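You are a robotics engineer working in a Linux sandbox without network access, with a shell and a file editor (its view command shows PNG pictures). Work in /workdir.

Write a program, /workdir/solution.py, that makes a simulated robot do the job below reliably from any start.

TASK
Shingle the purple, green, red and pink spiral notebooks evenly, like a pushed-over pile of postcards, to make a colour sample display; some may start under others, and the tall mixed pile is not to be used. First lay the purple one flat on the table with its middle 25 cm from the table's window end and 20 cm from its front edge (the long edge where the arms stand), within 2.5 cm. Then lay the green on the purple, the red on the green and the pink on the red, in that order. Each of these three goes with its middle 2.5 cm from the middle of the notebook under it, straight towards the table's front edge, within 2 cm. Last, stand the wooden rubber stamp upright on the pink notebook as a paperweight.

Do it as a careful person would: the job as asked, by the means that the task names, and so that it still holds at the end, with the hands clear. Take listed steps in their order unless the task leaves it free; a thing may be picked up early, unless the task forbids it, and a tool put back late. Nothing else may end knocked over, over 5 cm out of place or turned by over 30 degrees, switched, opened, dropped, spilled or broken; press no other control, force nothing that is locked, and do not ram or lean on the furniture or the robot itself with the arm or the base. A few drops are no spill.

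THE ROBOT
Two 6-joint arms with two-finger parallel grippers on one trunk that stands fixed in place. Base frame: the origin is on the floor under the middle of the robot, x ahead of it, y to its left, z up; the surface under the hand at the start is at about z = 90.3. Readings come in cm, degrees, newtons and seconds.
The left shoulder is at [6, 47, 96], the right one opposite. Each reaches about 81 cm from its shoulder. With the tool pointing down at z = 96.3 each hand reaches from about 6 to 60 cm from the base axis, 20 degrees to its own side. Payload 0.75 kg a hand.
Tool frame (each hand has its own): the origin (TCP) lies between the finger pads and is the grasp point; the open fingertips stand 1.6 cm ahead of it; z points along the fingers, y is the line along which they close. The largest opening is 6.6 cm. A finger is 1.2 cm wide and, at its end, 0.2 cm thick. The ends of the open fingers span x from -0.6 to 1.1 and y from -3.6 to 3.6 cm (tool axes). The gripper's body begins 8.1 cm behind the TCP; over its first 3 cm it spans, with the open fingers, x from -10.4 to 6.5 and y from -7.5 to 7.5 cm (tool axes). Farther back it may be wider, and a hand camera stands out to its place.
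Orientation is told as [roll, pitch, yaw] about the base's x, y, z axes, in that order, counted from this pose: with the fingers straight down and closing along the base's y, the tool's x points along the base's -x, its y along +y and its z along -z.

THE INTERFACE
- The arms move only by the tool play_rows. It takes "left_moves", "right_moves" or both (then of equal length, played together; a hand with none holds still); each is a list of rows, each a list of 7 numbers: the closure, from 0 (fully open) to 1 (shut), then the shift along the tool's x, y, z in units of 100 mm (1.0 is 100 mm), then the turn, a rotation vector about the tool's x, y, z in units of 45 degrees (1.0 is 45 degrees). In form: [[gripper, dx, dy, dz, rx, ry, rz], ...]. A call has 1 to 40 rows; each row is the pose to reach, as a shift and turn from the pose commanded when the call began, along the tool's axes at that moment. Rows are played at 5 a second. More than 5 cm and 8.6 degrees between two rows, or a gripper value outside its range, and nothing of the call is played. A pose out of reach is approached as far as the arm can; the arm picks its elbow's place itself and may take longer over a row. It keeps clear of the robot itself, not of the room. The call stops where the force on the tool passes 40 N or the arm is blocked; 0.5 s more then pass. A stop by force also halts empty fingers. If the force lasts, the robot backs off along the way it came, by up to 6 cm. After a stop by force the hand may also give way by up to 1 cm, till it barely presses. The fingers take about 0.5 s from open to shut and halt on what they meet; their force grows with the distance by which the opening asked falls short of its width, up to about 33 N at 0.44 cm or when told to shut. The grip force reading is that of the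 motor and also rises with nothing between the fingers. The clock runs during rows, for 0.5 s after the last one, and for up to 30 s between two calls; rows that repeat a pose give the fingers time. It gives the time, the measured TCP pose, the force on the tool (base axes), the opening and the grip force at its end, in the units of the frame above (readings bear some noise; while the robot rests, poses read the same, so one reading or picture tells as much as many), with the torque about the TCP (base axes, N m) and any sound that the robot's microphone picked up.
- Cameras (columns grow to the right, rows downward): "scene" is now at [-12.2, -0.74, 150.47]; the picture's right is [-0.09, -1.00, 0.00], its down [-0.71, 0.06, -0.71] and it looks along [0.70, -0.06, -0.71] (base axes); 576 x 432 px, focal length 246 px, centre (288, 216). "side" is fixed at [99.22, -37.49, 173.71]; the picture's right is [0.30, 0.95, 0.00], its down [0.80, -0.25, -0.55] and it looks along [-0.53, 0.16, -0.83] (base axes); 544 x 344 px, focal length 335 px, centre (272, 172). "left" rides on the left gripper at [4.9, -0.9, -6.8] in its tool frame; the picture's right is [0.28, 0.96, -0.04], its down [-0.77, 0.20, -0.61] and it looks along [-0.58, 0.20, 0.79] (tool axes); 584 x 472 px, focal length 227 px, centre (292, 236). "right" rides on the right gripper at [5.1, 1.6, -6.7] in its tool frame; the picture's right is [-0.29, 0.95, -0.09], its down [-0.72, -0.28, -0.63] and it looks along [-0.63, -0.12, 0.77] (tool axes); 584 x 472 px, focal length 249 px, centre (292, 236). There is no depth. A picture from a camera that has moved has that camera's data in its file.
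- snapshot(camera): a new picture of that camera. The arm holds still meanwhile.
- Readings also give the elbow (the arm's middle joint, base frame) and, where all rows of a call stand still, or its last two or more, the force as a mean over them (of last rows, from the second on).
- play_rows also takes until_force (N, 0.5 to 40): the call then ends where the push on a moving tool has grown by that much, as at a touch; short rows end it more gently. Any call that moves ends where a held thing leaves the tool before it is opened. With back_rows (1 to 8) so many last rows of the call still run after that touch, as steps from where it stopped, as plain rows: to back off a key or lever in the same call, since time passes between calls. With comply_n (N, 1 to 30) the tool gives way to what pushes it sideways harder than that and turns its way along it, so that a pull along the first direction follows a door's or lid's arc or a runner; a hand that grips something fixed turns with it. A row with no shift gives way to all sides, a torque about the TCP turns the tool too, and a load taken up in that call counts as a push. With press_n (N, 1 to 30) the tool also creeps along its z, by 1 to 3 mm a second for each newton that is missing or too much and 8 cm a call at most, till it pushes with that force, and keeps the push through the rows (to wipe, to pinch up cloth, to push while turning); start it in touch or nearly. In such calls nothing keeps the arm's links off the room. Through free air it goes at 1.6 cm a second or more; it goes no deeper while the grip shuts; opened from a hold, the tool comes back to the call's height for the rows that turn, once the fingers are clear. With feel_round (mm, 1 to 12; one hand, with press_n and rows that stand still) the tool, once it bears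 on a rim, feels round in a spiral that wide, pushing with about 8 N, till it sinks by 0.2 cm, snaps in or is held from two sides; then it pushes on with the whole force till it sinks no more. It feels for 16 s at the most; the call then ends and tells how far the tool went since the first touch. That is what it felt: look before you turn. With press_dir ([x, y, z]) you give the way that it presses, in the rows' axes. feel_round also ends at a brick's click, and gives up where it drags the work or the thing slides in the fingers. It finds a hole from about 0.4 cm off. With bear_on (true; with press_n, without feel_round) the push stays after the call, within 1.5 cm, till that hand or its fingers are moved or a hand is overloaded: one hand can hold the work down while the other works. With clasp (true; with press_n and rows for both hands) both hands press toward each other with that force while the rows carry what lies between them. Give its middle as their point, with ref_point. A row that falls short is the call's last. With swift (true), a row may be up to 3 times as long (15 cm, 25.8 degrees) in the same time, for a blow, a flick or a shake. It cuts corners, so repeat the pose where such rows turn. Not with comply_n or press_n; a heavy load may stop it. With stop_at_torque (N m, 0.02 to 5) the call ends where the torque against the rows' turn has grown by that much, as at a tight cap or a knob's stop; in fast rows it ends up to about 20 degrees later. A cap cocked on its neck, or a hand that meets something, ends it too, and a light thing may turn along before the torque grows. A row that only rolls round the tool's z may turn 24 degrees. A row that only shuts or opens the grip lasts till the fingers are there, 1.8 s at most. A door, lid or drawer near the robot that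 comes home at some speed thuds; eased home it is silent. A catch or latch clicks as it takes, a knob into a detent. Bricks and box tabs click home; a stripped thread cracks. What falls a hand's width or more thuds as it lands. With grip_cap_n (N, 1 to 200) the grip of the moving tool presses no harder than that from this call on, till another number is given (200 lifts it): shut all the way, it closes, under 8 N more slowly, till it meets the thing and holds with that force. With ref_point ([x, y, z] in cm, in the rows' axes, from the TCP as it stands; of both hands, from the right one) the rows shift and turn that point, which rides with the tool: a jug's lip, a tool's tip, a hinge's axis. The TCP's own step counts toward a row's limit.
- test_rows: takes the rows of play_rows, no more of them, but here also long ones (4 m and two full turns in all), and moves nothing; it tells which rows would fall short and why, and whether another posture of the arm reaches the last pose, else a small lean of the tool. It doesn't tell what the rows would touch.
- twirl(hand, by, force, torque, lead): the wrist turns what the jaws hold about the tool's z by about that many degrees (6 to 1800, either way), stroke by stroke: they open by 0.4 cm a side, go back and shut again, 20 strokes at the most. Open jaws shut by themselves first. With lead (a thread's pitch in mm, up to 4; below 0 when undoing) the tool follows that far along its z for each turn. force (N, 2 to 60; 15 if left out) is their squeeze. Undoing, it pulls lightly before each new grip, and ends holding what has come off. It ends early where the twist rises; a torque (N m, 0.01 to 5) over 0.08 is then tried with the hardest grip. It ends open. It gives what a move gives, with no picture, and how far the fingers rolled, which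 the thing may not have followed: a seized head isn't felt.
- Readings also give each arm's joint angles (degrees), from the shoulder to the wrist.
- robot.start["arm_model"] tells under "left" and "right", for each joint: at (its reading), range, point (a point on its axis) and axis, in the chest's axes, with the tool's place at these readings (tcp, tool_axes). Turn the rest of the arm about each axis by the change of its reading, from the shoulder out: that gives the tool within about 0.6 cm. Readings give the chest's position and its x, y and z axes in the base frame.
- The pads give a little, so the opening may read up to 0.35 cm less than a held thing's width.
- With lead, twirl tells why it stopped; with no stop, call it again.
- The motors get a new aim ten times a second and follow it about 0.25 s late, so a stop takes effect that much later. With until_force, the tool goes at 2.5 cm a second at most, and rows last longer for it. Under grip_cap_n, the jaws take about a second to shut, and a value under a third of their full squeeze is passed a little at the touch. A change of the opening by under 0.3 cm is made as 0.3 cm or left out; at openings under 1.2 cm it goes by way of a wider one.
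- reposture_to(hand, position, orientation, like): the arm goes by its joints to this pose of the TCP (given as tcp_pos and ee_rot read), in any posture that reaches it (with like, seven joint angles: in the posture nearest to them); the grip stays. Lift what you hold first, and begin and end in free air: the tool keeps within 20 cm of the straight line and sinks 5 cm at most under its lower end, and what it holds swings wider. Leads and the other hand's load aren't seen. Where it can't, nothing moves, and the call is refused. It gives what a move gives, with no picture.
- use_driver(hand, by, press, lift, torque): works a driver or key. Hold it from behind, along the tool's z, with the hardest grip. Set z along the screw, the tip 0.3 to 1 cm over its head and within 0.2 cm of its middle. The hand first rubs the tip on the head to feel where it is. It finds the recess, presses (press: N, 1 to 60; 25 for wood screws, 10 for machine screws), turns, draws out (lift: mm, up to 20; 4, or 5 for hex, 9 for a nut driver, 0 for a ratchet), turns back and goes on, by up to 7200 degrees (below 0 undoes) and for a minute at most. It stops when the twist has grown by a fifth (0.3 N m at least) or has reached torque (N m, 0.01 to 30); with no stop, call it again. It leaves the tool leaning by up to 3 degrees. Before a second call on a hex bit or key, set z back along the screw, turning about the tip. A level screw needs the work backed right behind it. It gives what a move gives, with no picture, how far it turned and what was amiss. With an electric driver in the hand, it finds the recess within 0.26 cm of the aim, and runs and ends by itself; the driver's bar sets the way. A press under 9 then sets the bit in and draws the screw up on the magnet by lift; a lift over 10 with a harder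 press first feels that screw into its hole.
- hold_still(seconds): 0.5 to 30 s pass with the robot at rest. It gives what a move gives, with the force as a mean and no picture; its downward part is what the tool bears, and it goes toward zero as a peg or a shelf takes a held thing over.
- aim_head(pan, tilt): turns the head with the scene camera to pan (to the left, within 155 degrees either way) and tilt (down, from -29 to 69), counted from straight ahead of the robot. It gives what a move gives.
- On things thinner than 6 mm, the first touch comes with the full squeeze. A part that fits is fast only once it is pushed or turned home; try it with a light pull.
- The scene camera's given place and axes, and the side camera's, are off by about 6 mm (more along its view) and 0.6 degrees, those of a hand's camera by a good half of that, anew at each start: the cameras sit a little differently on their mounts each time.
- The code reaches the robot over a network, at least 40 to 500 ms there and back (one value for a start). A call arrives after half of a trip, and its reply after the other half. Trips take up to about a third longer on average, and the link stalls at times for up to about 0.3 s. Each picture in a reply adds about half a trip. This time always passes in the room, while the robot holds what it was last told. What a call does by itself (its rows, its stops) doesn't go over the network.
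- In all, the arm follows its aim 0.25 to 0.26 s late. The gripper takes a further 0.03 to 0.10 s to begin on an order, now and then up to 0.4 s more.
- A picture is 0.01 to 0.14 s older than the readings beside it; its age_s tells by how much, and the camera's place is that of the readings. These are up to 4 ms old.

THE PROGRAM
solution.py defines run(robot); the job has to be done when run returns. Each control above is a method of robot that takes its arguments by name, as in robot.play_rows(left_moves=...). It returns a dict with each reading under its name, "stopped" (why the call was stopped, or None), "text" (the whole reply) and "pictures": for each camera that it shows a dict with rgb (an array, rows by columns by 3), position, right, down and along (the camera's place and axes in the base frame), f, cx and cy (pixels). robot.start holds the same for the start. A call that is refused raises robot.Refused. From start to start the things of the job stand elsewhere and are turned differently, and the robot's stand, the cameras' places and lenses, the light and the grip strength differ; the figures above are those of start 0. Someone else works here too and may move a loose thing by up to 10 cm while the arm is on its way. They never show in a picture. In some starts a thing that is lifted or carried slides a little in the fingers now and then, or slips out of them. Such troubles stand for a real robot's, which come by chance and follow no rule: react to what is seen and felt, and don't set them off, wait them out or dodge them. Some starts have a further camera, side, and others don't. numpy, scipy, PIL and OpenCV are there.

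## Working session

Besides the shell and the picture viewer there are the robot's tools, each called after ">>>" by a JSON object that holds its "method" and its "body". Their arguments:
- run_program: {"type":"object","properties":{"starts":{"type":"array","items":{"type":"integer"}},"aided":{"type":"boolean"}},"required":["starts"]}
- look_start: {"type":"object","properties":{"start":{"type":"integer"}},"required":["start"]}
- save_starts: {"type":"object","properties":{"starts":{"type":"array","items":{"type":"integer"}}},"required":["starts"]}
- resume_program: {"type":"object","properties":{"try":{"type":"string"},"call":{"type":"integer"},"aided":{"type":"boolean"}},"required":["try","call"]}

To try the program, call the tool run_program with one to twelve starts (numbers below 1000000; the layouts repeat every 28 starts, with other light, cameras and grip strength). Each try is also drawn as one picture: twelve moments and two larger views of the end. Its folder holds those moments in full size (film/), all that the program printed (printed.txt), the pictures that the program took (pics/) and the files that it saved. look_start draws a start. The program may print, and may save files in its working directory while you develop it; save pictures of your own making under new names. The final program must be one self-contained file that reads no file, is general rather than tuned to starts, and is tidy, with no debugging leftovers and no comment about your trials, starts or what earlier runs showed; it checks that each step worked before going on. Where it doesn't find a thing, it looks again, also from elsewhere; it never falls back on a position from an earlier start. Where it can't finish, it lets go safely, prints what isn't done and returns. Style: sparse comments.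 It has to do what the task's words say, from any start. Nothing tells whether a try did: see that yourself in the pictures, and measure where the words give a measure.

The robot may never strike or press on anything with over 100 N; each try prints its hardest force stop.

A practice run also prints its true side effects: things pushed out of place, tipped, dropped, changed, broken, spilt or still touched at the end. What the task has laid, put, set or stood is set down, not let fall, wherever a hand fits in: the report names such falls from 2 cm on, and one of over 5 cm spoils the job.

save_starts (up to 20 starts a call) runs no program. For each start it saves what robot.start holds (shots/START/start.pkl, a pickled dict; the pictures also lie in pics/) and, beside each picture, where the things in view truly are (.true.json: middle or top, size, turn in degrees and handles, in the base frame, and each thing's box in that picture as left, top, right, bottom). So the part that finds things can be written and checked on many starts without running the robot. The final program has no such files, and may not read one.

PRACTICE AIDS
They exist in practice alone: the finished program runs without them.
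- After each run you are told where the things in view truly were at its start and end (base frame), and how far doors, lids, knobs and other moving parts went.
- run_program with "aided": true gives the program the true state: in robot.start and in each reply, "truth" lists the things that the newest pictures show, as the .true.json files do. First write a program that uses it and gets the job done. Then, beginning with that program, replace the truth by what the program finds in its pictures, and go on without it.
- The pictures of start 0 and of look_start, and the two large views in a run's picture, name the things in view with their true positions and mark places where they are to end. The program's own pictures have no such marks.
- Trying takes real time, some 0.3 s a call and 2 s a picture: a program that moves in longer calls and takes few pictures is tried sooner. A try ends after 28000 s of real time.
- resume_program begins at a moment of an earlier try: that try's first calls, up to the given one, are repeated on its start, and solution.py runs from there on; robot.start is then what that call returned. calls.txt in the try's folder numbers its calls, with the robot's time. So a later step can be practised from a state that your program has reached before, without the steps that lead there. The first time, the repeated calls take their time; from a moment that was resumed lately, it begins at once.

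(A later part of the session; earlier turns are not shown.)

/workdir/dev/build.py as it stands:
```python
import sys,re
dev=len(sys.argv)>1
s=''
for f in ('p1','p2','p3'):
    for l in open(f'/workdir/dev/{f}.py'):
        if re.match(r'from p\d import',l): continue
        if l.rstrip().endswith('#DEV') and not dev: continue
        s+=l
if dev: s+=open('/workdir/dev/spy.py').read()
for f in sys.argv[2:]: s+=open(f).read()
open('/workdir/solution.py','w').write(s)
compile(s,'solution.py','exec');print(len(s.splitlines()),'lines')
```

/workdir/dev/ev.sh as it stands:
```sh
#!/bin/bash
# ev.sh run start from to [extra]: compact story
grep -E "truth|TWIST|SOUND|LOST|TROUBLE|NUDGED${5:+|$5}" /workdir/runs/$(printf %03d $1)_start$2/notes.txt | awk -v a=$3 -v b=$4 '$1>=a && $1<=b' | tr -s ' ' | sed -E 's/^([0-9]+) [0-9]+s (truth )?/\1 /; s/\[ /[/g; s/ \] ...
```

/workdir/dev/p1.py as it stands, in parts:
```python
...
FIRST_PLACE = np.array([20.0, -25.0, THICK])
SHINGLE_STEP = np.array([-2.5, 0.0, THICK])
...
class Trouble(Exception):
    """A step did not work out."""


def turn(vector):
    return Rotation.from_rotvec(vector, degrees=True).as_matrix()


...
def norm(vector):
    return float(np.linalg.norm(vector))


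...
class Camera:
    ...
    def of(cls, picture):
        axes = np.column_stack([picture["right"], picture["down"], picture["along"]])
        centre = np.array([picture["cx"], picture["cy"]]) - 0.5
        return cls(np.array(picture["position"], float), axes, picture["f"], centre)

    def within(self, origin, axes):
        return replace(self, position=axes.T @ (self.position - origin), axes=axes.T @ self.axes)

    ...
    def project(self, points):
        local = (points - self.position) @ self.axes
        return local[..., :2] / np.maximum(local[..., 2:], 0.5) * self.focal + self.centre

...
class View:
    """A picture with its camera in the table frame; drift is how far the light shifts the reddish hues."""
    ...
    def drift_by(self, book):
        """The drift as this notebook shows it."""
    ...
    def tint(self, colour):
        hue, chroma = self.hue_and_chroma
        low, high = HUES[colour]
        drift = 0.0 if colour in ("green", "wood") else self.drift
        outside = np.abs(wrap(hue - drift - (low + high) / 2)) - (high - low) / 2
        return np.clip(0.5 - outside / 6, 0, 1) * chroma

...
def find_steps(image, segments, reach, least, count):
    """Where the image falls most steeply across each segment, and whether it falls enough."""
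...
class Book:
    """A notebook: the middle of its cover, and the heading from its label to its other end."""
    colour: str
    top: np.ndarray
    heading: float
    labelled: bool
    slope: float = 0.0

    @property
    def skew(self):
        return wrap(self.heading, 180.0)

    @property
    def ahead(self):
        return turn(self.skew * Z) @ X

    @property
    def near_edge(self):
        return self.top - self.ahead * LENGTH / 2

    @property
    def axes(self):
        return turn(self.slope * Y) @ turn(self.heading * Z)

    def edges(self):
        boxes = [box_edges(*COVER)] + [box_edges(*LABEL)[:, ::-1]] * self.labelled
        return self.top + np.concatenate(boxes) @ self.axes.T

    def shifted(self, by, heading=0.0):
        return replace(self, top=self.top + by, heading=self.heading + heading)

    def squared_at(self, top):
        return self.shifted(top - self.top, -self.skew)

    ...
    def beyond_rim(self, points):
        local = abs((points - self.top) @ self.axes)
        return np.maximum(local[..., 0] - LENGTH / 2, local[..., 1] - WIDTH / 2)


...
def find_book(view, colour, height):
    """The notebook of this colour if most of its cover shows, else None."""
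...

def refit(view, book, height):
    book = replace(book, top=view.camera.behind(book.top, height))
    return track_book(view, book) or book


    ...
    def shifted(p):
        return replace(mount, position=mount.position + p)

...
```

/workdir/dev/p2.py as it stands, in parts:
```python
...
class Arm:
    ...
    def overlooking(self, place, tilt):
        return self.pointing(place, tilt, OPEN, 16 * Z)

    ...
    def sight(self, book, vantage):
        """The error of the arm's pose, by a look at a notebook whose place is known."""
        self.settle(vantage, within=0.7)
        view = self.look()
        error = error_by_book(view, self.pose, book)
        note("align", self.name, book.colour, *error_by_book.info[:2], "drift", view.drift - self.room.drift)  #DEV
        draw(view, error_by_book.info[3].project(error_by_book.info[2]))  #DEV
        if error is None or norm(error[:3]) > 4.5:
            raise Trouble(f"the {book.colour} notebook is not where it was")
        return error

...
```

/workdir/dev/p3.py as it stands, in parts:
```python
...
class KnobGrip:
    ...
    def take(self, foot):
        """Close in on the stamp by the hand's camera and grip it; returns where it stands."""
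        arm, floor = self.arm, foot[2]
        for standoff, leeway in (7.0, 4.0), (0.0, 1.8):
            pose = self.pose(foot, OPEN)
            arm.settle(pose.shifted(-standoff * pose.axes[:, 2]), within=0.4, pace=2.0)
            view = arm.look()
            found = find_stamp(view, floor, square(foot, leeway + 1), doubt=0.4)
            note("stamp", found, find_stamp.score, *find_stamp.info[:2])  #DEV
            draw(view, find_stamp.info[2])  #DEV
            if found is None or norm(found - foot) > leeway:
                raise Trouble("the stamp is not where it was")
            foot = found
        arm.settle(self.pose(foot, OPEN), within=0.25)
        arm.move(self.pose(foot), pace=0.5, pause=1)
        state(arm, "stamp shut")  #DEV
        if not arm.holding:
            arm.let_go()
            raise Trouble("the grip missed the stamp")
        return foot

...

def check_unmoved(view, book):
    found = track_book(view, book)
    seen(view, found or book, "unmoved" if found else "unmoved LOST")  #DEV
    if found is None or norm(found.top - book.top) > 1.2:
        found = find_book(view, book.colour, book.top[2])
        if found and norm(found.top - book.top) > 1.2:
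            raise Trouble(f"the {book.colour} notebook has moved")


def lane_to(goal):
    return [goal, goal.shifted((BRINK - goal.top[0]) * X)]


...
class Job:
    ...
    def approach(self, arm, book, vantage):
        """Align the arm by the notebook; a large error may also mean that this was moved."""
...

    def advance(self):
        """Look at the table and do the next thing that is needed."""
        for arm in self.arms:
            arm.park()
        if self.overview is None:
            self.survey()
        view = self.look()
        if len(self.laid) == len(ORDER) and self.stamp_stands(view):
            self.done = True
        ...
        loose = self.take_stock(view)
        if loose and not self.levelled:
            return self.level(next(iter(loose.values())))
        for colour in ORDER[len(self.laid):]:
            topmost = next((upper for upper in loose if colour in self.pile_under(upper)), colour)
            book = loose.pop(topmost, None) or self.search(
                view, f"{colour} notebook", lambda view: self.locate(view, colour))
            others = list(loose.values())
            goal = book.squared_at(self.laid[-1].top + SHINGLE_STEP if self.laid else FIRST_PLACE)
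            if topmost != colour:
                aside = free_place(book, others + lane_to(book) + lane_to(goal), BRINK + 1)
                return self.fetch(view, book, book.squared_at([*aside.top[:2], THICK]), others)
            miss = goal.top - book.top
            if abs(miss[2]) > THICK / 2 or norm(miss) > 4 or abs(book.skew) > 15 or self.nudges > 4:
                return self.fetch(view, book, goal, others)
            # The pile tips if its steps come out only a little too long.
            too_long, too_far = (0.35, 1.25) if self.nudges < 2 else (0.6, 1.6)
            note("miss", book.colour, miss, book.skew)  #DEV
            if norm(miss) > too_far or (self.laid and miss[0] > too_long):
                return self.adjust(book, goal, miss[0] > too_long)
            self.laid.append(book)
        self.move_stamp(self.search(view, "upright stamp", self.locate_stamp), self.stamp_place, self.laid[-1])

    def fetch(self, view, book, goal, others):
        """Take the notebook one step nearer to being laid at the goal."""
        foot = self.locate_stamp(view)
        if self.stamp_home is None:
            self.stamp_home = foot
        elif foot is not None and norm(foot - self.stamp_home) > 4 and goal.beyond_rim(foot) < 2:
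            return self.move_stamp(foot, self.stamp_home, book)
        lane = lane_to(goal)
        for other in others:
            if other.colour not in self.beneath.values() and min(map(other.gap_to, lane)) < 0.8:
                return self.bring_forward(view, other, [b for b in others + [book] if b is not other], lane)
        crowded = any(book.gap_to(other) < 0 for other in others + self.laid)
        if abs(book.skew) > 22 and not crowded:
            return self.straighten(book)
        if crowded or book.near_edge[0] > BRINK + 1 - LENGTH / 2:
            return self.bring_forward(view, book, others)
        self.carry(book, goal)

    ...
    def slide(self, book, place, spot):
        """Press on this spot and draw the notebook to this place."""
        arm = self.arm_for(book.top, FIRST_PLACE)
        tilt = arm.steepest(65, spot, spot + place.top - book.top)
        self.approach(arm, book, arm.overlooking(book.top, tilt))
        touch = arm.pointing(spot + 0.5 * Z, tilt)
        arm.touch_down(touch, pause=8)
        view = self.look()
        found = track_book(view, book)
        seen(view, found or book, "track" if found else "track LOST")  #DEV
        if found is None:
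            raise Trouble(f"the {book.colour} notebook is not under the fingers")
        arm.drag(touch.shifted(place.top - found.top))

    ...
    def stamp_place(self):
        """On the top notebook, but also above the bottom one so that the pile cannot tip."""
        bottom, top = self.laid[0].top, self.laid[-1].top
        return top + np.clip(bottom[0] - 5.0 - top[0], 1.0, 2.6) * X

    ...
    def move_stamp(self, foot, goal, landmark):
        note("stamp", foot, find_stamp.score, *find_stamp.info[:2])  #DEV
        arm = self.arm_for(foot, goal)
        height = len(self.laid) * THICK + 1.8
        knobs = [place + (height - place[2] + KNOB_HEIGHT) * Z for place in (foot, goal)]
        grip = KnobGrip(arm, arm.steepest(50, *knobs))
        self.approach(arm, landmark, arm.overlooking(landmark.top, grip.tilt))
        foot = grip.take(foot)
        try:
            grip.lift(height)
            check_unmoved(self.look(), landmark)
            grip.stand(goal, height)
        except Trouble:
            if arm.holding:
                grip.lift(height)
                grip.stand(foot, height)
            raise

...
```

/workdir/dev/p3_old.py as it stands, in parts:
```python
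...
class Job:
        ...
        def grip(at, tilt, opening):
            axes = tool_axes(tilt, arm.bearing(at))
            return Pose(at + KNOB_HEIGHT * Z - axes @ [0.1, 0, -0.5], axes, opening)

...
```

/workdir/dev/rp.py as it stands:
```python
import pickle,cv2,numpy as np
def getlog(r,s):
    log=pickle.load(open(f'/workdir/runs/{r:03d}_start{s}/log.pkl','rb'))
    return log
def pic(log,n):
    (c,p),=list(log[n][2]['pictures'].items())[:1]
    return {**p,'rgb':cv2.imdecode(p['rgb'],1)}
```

>>> {"method": "run_program", "body": {"starts": [37,88,101], "aided": true}}

```text
start 37: the program ran to its end; ended at 554 s after 328 calls; force stops 0; side effects: none; picture: runs/022_start37/film.png
truly, at the start (base frame, cm): spiral notebook middle [35.2, -26.1, 90.2], turned -91.0 degrees; packing table window end top [51.4, -13.2, 89.0], turned -91.0 degrees; spiral notebook middle [36.7, -26.1, 89.4], turned -91.0 degrees; spiral notebook middle [35.8, 0.9, 90.2], turned -91.0 degrees; spiral notebook middle [37.3, 1.2, 89.4], turned -91.0 degrees; rubber stamp middle [54.2, -12.8, 92.9], turned -141.0 degrees; notebook cover middle [35.8, 1.1, 90.6], turned to -0.0 degrees (shut 0.0, open 185.0); notebook cover middle [37.3, 1.1, 89.8], turned to -0.0 degrees (shut 0.0, open 185.0); notebook cover middle [35.2, -25.9, 90.6], turned to -0.0 degrees (shut 0.0, open 185.0); notebook cover middle [36.7, -25.9, 89.8], turned to -0.0 degrees (shut 0.0, open 185.0); tape end middle [33.7, -59.3, 99.6], its own corners [[29.4, -58.0, 97.9], [29.3, -60.4, 97.9], [38.0, -60.6, 101.6], [38.1, -58.2, 101.6]], 100% lying open; tape reel middle [39.1, -59.4, 96.4], turned to 0.1 degrees (shut 0.0, open 360.0); wire nippers middle [55.5, -45.9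, 89.5], turned -78.0 degrees; tape dispenser middle [37.1, -59.4, 93.6], turned -92.0 degrees; nipper handle middle [55.0, -50.0, 89.5], turned to -0.0 degrees (shut 0.0, open 16.0); ink pad middle [68.6, -2.9, 89.8], turned -124.0 degrees
truly, at the end (base frame, cm): spiral notebook middle [43.4, -13.4, 89.4], turned -90.0 degrees; packing table window end top [51.4, -13.2, 89.0], turned -91.0 degrees; spiral notebook middle [41.2, -13.7, 90.2], turned -87.0 degrees; spiral notebook middle [38.6, -13.8, 91.0], turned -89.0 degrees; spiral notebook middle [36.2, -13.5, 91.7], turned -89.0 degrees; rubber stamp middle [38.1, -13.7, 96.1], turned -130.0 degrees; tape end middle [33.7, -59.3, 99.6], its own corners [[29.4, -58.0, 97.9], [29.3, -60.4, 97.9], [38.0, -60.6, 101.6], [38.1, -58.2, 101.6]], 100% lying open; tape reel middle [39.1, -59.4, 96.4], turned to 0.1 degrees (shut 0.0, open 360.0); tape dispenser middle [37.1, -59.4, 93.6], turned -92.0 degrees; wire nippers middle [55.5, -45.9, 89.5], turned -78.0 degrees; nipper handle middle [55.0, -50.0, 89.5], turned to -0.0 degrees (shut 0.0, open 16.0); notebook cover middle [36.2, -13.7, 92.1], turned to -0.0 degrees (shut 0.0, open 185.0); notebook cover middle [38.6, -13.6, 91.4], turned to -0.0 degrees (shut 0.0, open 185.0); notebook cover middle [41.2, -13.5, 90.6], turned to -0.0 degrees (shut 0.0, open 185.0); notebook cover middle [43.4, -13.3, 89.8], turned to -0.0 degrees (shut 0.0, open 185.0); notebook cover middle [60.1, -62.8, 93.7], turned to -0.0 degrees (shut 0.0, open 185.0)
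truly, parts that move: notebook cover turns from 0 (shut) to 185 (open) degrees: -0 at the start, -0 to -0 on the way, -0 at the end; notebook cover turns from 0 (shut) to 185 (open) degrees: -0 at the start, -0 to -0 on the way, -0 at the end; notebook cover turns from 0 (shut) to 185 (open) degrees: -0 at the start, -0 to -0 on the way, -0 at the end; notebook cover turns from 0 (shut) to 185 (open) degrees: -0 at the start, -0 to -0 on the way, -0 at the end; tape reel turns from 0 (shut) to 360 (open) degrees: 0.1 at the start, 0.1 to 0.1 on the way, 0.1 at the end; nipper handle turns from 0 (shut) to 16 (open) degrees: -0 at the start, -0 to -0 on the way, -0 at the end; notebook cover turns from 0 (shut) to 185 (open) degrees: -0 at the start, -0 to -0 on the way, -0 at the end; notebook cover turns from 0 (shut) to 185 (open) degrees: -0 at the start, -0 to -0 on the way, -0 at the end
Setback: dropped in practice
Setback: dropped in practice
Setback: dropped in practice
Done.

start 88: the program ran to its end; ended at 684 s after 404 calls; force stops 0; side effects: none; picture: runs/022_start88/film.png
truly, at the start (base frame, cm): spiral notebook middle [41.2, -25.7, 92.0], turned -94.0 degrees; packing table window end top [58.2, -13.8, 90.9], turned -94.0 degrees; spiral notebook middle [42.7, -25.8, 91.2], turned -94.0 degrees; spiral notebook middle [43.2, 1.2, 92.0], turned -94.0 degrees; spiral notebook middle [44.8, 1.4, 91.2], turned -94.0 degrees; rubber stamp middle [67.7, -21.7, 94.8], turned -32.0 degrees; notebook cover middle [43.3, 1.4, 92.4], turned to -0.0 degrees (shut 0.0, open 185.0); notebook cover middle [44.8, 1.2, 91.6], turned to -0.0 degrees (shut 0.0, open 185.0); notebook cover middle [41.2, -25.6, 92.4], turned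 to -0.0 degrees (shut 0.0, open 185.0); notebook cover middle [42.7, -25.7, 91.6], turned to -0.0 degrees (shut 0.0, open 185.0); tape end middle [38.0, -58.8, 101.4], its own corners [[33.8, -57.3, 99.7], [33.6, -59.7, 99.7], [42.2, -60.4, 103.4], [42.4, -58.0, 103.4]], 100% lying open; tape reel middle [43.4, -59.3, 98.2], turned to 0.1 degrees (shut 0.0, open 360.0); tape dispenser middle [41.4, -59.1, 95.5], turned -95.0 degrees
truly, at the end (base frame, cm): spiral notebook middle [50.1, -13.6, 91.2], turned -92.0 degrees; packing table window end top [58.2, -13.8, 90.9], turned -94.0 degrees; spiral notebook middle [47.1, -13.4, 92.0], turned -98.0 degrees; spiral notebook middle [44.9, -12.8, 92.8], turned -92.0 degrees; spiral notebook middle [39.6, -5.2, 92.7], turned -112.0 degrees; rubber stamp middle [46.0, -8.0, 97.7], turned -30.0 degrees; tape end middle [38.0, -58.8, 101.4], its own corners [[33.8, -57.3, 99.7], [33.6, -59.7, 99.7], [42.2, -60.4, 103.4], [42.4, -58.0, 103.4]], 100% lying open; tape reel middle [43.4, -59.3, 98.2], turned to 0.1 degrees (shut 0.0, open 360.0); tape dispenser middle [41.4, -59.1, 95.5], turned -95.0 degrees; notebook cover middle [44.9, -12.6, 93.2], turned to -0.0 degrees (shut 0.0, open 185.0); wire nippers middle [62.3, -52.5, 91.4], turned -77.0 degrees; notebook cover middle [47.1, -13.3, 92.4], turned to -0.0 degrees (shut 0.0, open 185.0); notebook cover middle [50.1, -13.5, 91.6], turned to -0.0 degrees (shut 0.0, open 185.0); nipper handle middle [61.9, -56.7, 91.4], turned to -0.0 degrees (shut 0.0, open 16.0); notebook cover middle [39.6, -5.3, 93.1], turned to -0.0 degrees (shut 0.0, open 185.0); notebook cover middle [64.1, -63.7, 95.6], turned to -0.0 degrees (shut 0.0, open 185.0)
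truly, parts that move: notebook cover turns from 0 (shut) to 185 (open) degrees: -0 at the start, -0 to -0 on the way, -0 at the end; notebook cover turns from 0 (shut) to 185 (open) degrees: -0 at the start, -0 to -0 on the way, -0 at the end; notebook cover turns from 0 (shut) to 185 (open) degrees: -0 at the start, -0 to -0 on the way, -0 at the end; notebook cover turns from 0 (shut) to 185 (open) degrees: -0 at the start, -0 to -0 on the way, -0 at the end; tape reel turns from 0 (shut) to 360 (open) degrees: 0.1 at the start, 0.1 to 0.1 on the way, 0.1 at the end; nipper handle turns from 0 (shut) to 16 (open) degrees: -0 at the start, -0 to -0 on the way, -0 at the end; notebook cover turns from 0 (shut) to 185 (open) degrees: -0 at the start, -0 to -0 on the way, -0 at the end; notebook cover turns from 0 (shut) to 185 (open) degrees: -0 at the start, -0 to -0 on the way, -0 at the end
Setback: dropped in practice
Setback: dropped in practice
Setback: dropped in practice
Setback: the pink notebook is not where it was
Setback: the pink notebook is not where it was
Setback: the pink notebook is not where it was
Setback: the pink notebook is not where it was
Setback: the pink notebook is not where it was
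Setback: the pink notebook is not where it was
Setback: the pink notebook is not where it was
Not done: laying the pink notebook, standing the stamp on top.

start 101: the program ran to its end; ended at 465 s after 315 calls; force stops 0; side effects: none; picture: runs/022_start101/film.png
truly, at the start (base frame, cm): spiral notebook middle [40.7, -19.0, 90.3], turned -87.0 degrees; packing table window end top [56.1, -5.1, 89.2], turned -87.0 degrees; spiral notebook middle [42.2, -18.9, 89.5], turned -87.0 degrees; spiral notebook middle [39.5, 8.0, 90.3], turned -87.0 degrees; spiral notebook middle [40.9, 8.4, 89.5], turned -87.0 degrees; rubber stamp middle [57.6, -21.9, 93.0], turned 65.0 degrees; notebook cover middle [39.4, 8.2, 90.7], turned to -0.0 degrees (shut 0.0, open 185.0); notebook cover middle [40.9, 8.2, 89.9], turned to -0.0 degrees (shut 0.0, open 185.0); notebook cover middle [40.7, -18.8, 90.7], turned to -0.0 degrees (shut 0.0, open 185.0); notebook cover middle [42.2, -18.7, 89.9], turned to -0.0 degrees (shut 0.0, open 185.0); tape end middle [41.6, -52.2, 99.7], its own corners [[37.1, -51.2, 98.0], [37.2, -53.6, 98.0], [45.9, -53.2, 101.7], [45.8, -50.9, 101.7]], 100% lying open; tape reel middle [46.9, -52.0, 96.5], turned to 0.1 degrees (shut 0.0, open 360.0); tape dispenser middle [44.9, -52.1, 93.7], turned -88.0 degrees; ink pad middle [69.0, 6.3, 90.0], turned -117.0 degrees
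truly, at the end (base frame, cm): spiral notebook middle [47.8, -5.6, 89.5], turned -85.0 degrees; packing table window end top [56.1, -5.1, 89.2], turned -87.0 degrees; spiral notebook middle [45.6, -6.0, 90.3], turned -85.0 degrees; spiral notebook middle [43.0, -6.3, 91.1], turned -85.0 degrees; spiral notebook middle [40.6, -6.2, 91.9], turned -85.0 degrees; rubber stamp middle [42.4, -6.8, 96.2], turned 87.0 degrees; tape reel middle [46.9, -52.0, 96.5], turned to 0.1 degrees (shut 0.0, open 360.0); tape dispenser middle [44.9, -52.1, 93.7], turned -88.0 degrees; notebook cover middle [40.6, -6.3, 92.3], turned to -0.0 degrees (shut 0.0, open 185.0); notebook cover middle [43.0, -6.1, 91.5], turned to -0.0 degrees (shut 0.0, open 185.0); nipper handle middle [65.4, -40.2, 89.7], turned to -0.0 degrees (shut 0.0, open 16.0); notebook cover middle [45.6, -5.8, 90.7], turned to -0.0 degrees (shut 0.0, open 185.0)
truly, parts that move: notebook cover turns from 0 (shut) to 185 (open) degrees: -0 at the start, -0 to -0 on the way, -0 at the end; notebook cover turns from 0 (shut) to 185 (open) degrees: -0 at the start, -0 to -0 on the way, -0 at the end; notebook cover turns from 0 (shut) to 185 (open) degrees: -0 at the start, -0 to -0 on the way, -0 at the end; notebook cover turns from 0 (shut) to 185 (open) degrees: -0 at the start, -0 to -0 on the way, -0 at the end; tape reel turns from 0 (shut) to 360 (open) degrees: 0.1 at the start, 0.1 to 0.1 on the way, 0.1 at the end; nipper handle turns from 0 (shut) to 16 (open) degrees: -0 at the start, -0 to -0 on the way, -0 at the end; notebook cover turns from 0 (shut) to 185 (open) degrees: -0 at the start, -0 to -0 on the way, -0 at the end; notebook cover turns from 0 (shut) to 185 (open) degrees: -0 at the start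, -0 to -0 on the way, -0 at the end
Setback: dropped in practice
Setback: dropped in practice
Setback: dropped in practice
Done.
```

```bash
cd /workdir/dev && python3 fin.py 22
```

```text
22 101 (-0.3 -0.1 y2 t0) (0.3 -0.3 y2 t0) (-0.1 -0.2 y2 t0) (0.1 0.2 y2 t0) stamp [ 1.8 -0.7  4.3] 0
22 37 (0.0 -0.4 y1 t0) (0.3 -0.3 y4 t0) (-0.1 -0.2 y2 t0) (0.1 0.2 y2 t0) stamp [ 1.9 -0.2  4.4] 0
22 88 (-0.1 -0.4 y2 t0) (-0.5 -0.0 y-4 t0) (-5.6 7.6 y-18 t15) (8.3 -7.2 y2 t0) stamp [0.7 4.9 4.9] 16
[0.2, -0.09, 0.24] [2.9, 3.03, 5.72]
```

```bash
cd /workdir/dev && ./ev.sh 22 37 170 300 "pressed|dragged"; echo; ./ev.sh 22 88 170 380 "pressed|dragged|stamp (\[|down|shut)|stands"; echo; ./ev.sh 22 101 235 280 "pressed|dragged"
```

```text
178 pressed [18.0 -11.9 0.6]|180 dragged [11.9 -11.9 0.6]|183 s[3.5 -11.9 1.2] y-2 s[7. -11.1 0.4] y-1|196 s[3.8 -25.7 5.8] y0 t9|198 TWIST drop red [4.1 -25.5 7.4]|200 TROUBLE dropped in practice|203 s[8.4 -25.4 1.4] y-1 t9|208 pressed [4.1 -25.6 0.9]|209 dragged [4.2 -38.0 0.7]|212 s[17.8 -25.7 1.2] y4 s[7.8 -37.2 0.4] y12|217 pressed [9.7 -36.7 0.7]|219 dragged [5.3 -36.5 0.7]|222 s[3.1 -37.4 0.4] y12|231 s[3.7 -25.7 5.3] y0 t10|243 s[15.2 -25.9 2.] y2|249 pressed [9.3 -10.8 0.5]|251 dragged [5.8 -10.7 0.5]|254 s[3. -11.5 0.4] y-1|267 s[3.9 -25.1 6.7] y-1 t10|267 unmoved LOST red [14.9 -25.6 2.4] 2.4|269 TWIST drop pink [-0.2 -11.6 7.0]|271 TROUBLE dropped in practice|297 s[12.8 -25.6 2.8] y2

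170 s[8.5 -25.5 1.4] y-1 t10|179 pressed [4.5 -24.9 1.0]|180 dragged [4.5 -33.8 1.0]|183 s[8.2 -33.8 1.1] y11 t9|193 pressed [10.7 -33.7 1.]|195 dragged [5.2 -33.6 0.8]|198 s[17.1 -25.5 1.1] y-1 s[2.3 -34. 0.3] y10|213 s[3.7 -25.5 5.8] y0 t11|226 s[14.6 -25.9 1.9] y2|235 pressed [8.6 -11.2 0.7]|237 dragged [5.3 -11.5 0.7]|240 s[2.8 -11.5 0.3] y-1|255 s[3.9 -24.6 6.5] y0 t10|256 TWIST drop pink [5.8 -25.5 8.5]|258 TROUBLE dropped in practice|261 s[16.9 -25.5 1.8] y-1 t12 s[14.1 -25.8 2.] y2 t12 s[8. -25.3 1.6] y-2 t12|267 pressed [6.0 -23.9 1.0]|268 dragged [5.9 -14.0 0.5]|271 s[16.9 -25.5 1.1] y-4 s[14.2 -25.7 1.9] y-1 s[8.4 -15.9 0.3] y-11|278 pressed [10.5 -15.8 0.6]|280 dragged [5.7 -14.9 0.6]|283 s[2.9 -15.1 0.3] y-11|297 s[3.6 -25.1 6.8] y-1 t9|308 s[11.2 -25.2 2.7] y2|308 stamp [37.2 -32.0 -0.] 0.9 [-1.0 -0.0 -0.] 0.6|315 stamp [39.1 -30.4 -0.1] 0.9 [0.6 0.3 -0.1] 0.8|318 stamp [38.8 -30.4 0.1] 1.0 [-3.0 -0.9 0.1] 0.5|323 stamp shut [39.7 -29.7 4.6]|328 r[38.1 -32. 8.8] y62 t1|334 stamp down [14.9 -24.0 7.7]|338 s[16.8 -25.5 1.7] y-4 t11 s[13.6 -25.7 1.9] y-1 t11 s[7.7 -24.2 1.6] y-4 t11 r[13.9 -26.1 7|338 stands? [13.6 -25.8 3.2] [13.8 -25.2 3.2] 0.9 None [0. 0.8 0. 0.7]|344 pressed [3.2 -23.7 1.]|345 dragged [3.1 -14.6 0.9]|348 s[8.4 -18. 1.8] y-22 t15 r[14.8 -20.8 6.8] y61 t16|362 NUDGED [8.1 -25.0 0.6]|369 s[14.7 -25. 1.9] y2 s[8.8 -17.8 1.8] y-18 t15 r[15.4 -20.1 6.8] y64 t16|369 stamp [18.8 -19.5 -0.] 0.9 [-0.8 0.4 -0.] 0.7|372 TROUBLE the pink notebook is not where it was|375 stamp [18.8 -19.5 -0.] 0.9 [-0.8 0.4 -0.] 0.7|377 TROUBLE the pink notebook is not where it was|380 stamp [18.8 -19.6 -0.] 0.9 [-0.8 0.3 -0.] 0.7

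237 pressed [6.5 -13.0 0.5]|239 dragged [5.7 -13.3 0.5]|242 s[2.5 -14. 0.3] y-1|257 s[3.4 -25.1 6.5] y0 t9|257 unmoved LOST red [15.0 -25.7 2.4] 3.0|259 TWIST drop pink [-0.5 -14.3 7.5]|261 TROUBLE dropped in practice|278 s[3.4 -25.5 6.5] y-1 t10
```

```bash
cd /workdir/dev && python3 - <<'E'
s=open('p1.py').read()
s=s.replace('''def refit(view''','''def lies_there(view, book):
    """Whether an end and a side of the notebook show just where they are expected."""
    _, seen = find_steps(view.tint(book.colour), view.camera.project(book.edges()[:4]), 3, 0.05, 20)
    shares = seen.mean(axis=1)
    return min(shares[0::2].max(), shares[1::2].max()) > 0.4


def refit(view''')
s=s.replace('''    """A step did not work out."""
''','''    """A step did not work out."""


class Lost(Trouble):
    """A thing is not where it was."""
''')
open('p1.py','w').write(s)
s=open('p2.py').read()
s=s.replace('raise Trouble(f"the {book.colour} notebook is not where it was")','raise Lost(f"the {book.colour} notebook is not where it was")')
open('p2.py','w').write(s)
s=open('p3.py').read()
old=s[s.index('def check_unmoved'):s.index('def lane_to')]
s=s.replace(old,'''def check_unmoved(view, book):
    seen(view, book, "unmoved" if lies_there(view, book) else "unmoved LOST")  #DEV
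    if not lies_there(view, book):
        found = find_book(view, book.colour, book.top[2])
        if found and norm(found.top - book.top) > 1.2:
            raise Lost(f"the {book.colour} notebook has moved")


''')
s=s.replace('raise Trouble("the stamp is not where it was")','raise Lost("the stamp is not where it was")')
s=s.replace('raise Trouble(f"the {book.colour} notebook is not under the fingers")','raise Lost(f"the {book.colour} notebook is not under the fingers")')
s=s.replace("goal = book.squared_at(self.laid[-1].top + SHINGLE_STEP if self.laid else FIRST_PLACE)","goal = book.squared_at(self.next_place)")
s=s.replace('''    def advance(self):''','''    @property
    def next_place(self):
        """One step on; steps that came out long must not add up, or the pile tips."""
        if not self.laid:
            return FIRST_PLACE
        place = self.laid[-1].top + SHINGLE_STEP
        place[0] = max(place[0], self.laid[0].top[0] + len(self.laid) * SHINGLE_STEP[0])
        return place

    def advance(self):''')
s=s.replace('''            # The pile tips if its steps come out only a little too long.
''','')
s=s.replace('''        elif foot is not None and norm(foot - self.stamp_home) > 4 and goal.beyond_rim(foot) < 2:
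            return self.move_stamp(foot, self.stamp_home, book)
''','''        elif foot is not None and norm(foot - self.stamp_home) > 4:
            if min(place.beyond_rim(foot) for place in (book, goal, *self.laid)) < 2:
                return self.move_stamp(foot, self.stamp_home, book)
''')
s=s.replace('''        self.approach(arm, landmark, arm.overlooking(landmark.top, grip.tilt))
''','''        with suppress(Lost):
            self.approach(arm, landmark, arm.overlooking(landmark.top, grip.tilt))
''')
s=s.replace("np.clip(bottom[0] - 5.0 - top[0], 1.0, 2.6)","np.clip(bottom[0] - 4.8 - top[0], 1.0, 3.0)")
open('p3.py','w').write(s)
E
cat > t32.py <<'E'
# lies_there on logged 'unmoved' looks, at the last located place and at shifted places
from p2 import *
from rp import *
import glob,re,sys,collections
C=collections.Counter()
for d in sorted(sum([glob.glob(f'/workdir/runs/{int(r):03d}_*') for r in sys.argv[1:]],[])):
    r,s=map(int,re.findall(r'\d+',d));log=getlog(r,s);last={};dr=None
    for l in open(d+'/notes.txt'):
        m=re.match(r'\d+ \d+s table \[(.*?)\] \[(.*?)\]',l)
        if m: fr=np.array(m[1].split(),float),turn(np.array(m[2].split(),float))
        if m and dr is None: p=pic(log,4);v=View(p['rgb'],Camera.of(p).within(*fr));dr=v.drift_by(find_book(v,'red',.8))
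        m=re.match(r'(\d+) \d+s (locate|unmoved)( LOST)? (\w+) \[(.*?)\] (\S+) ',l)
        if m and m[2]=='locate': last[m[4]]=Book(m[4],np.array(m[5].split(),float),float(m[6]),False)
        elif m:
            p=pic(log,int(m[1]));v=View(p['rgb'],Camera.of(p).within(*fr),dr);b=last[m[4]]
            k=(m[4],*[int(lies_there(v,b.shifted(o))) for o in(0*X,2*X,-2*X,2*Y,-2*Y)]);C[k]+=1
            if not k[1]: print(r,s,m[1],m[4])
print(*sorted(C.items()),sep='\n')
E
python3 t32.py 15 16 17 22
```

```text
(('green', 1, 0, 0, 0, 0), 17)
(('green', 1, 0, 1, 0, 0), 2)
(('pink', 1, 0, 0, 0, 0), 4)
(('pink', 1, 0, 1, 0, 0), 10)
(('pink', 1, 1, 1, 0, 0), 1)
(('purple', 1, 0, 0, 0, 0), 23)
(('purple', 1, 0, 1, 0, 0), 1)
(('red', 1, 0, 0, 0, 0), 20)
(('red', 1, 1, 0, 0, 0), 3)
(('red', 1, 1, 1, 0, 0), 1)
```

```bash
cd /workdir/dev && python3 build.py dev
```

```text
1260 lines
```

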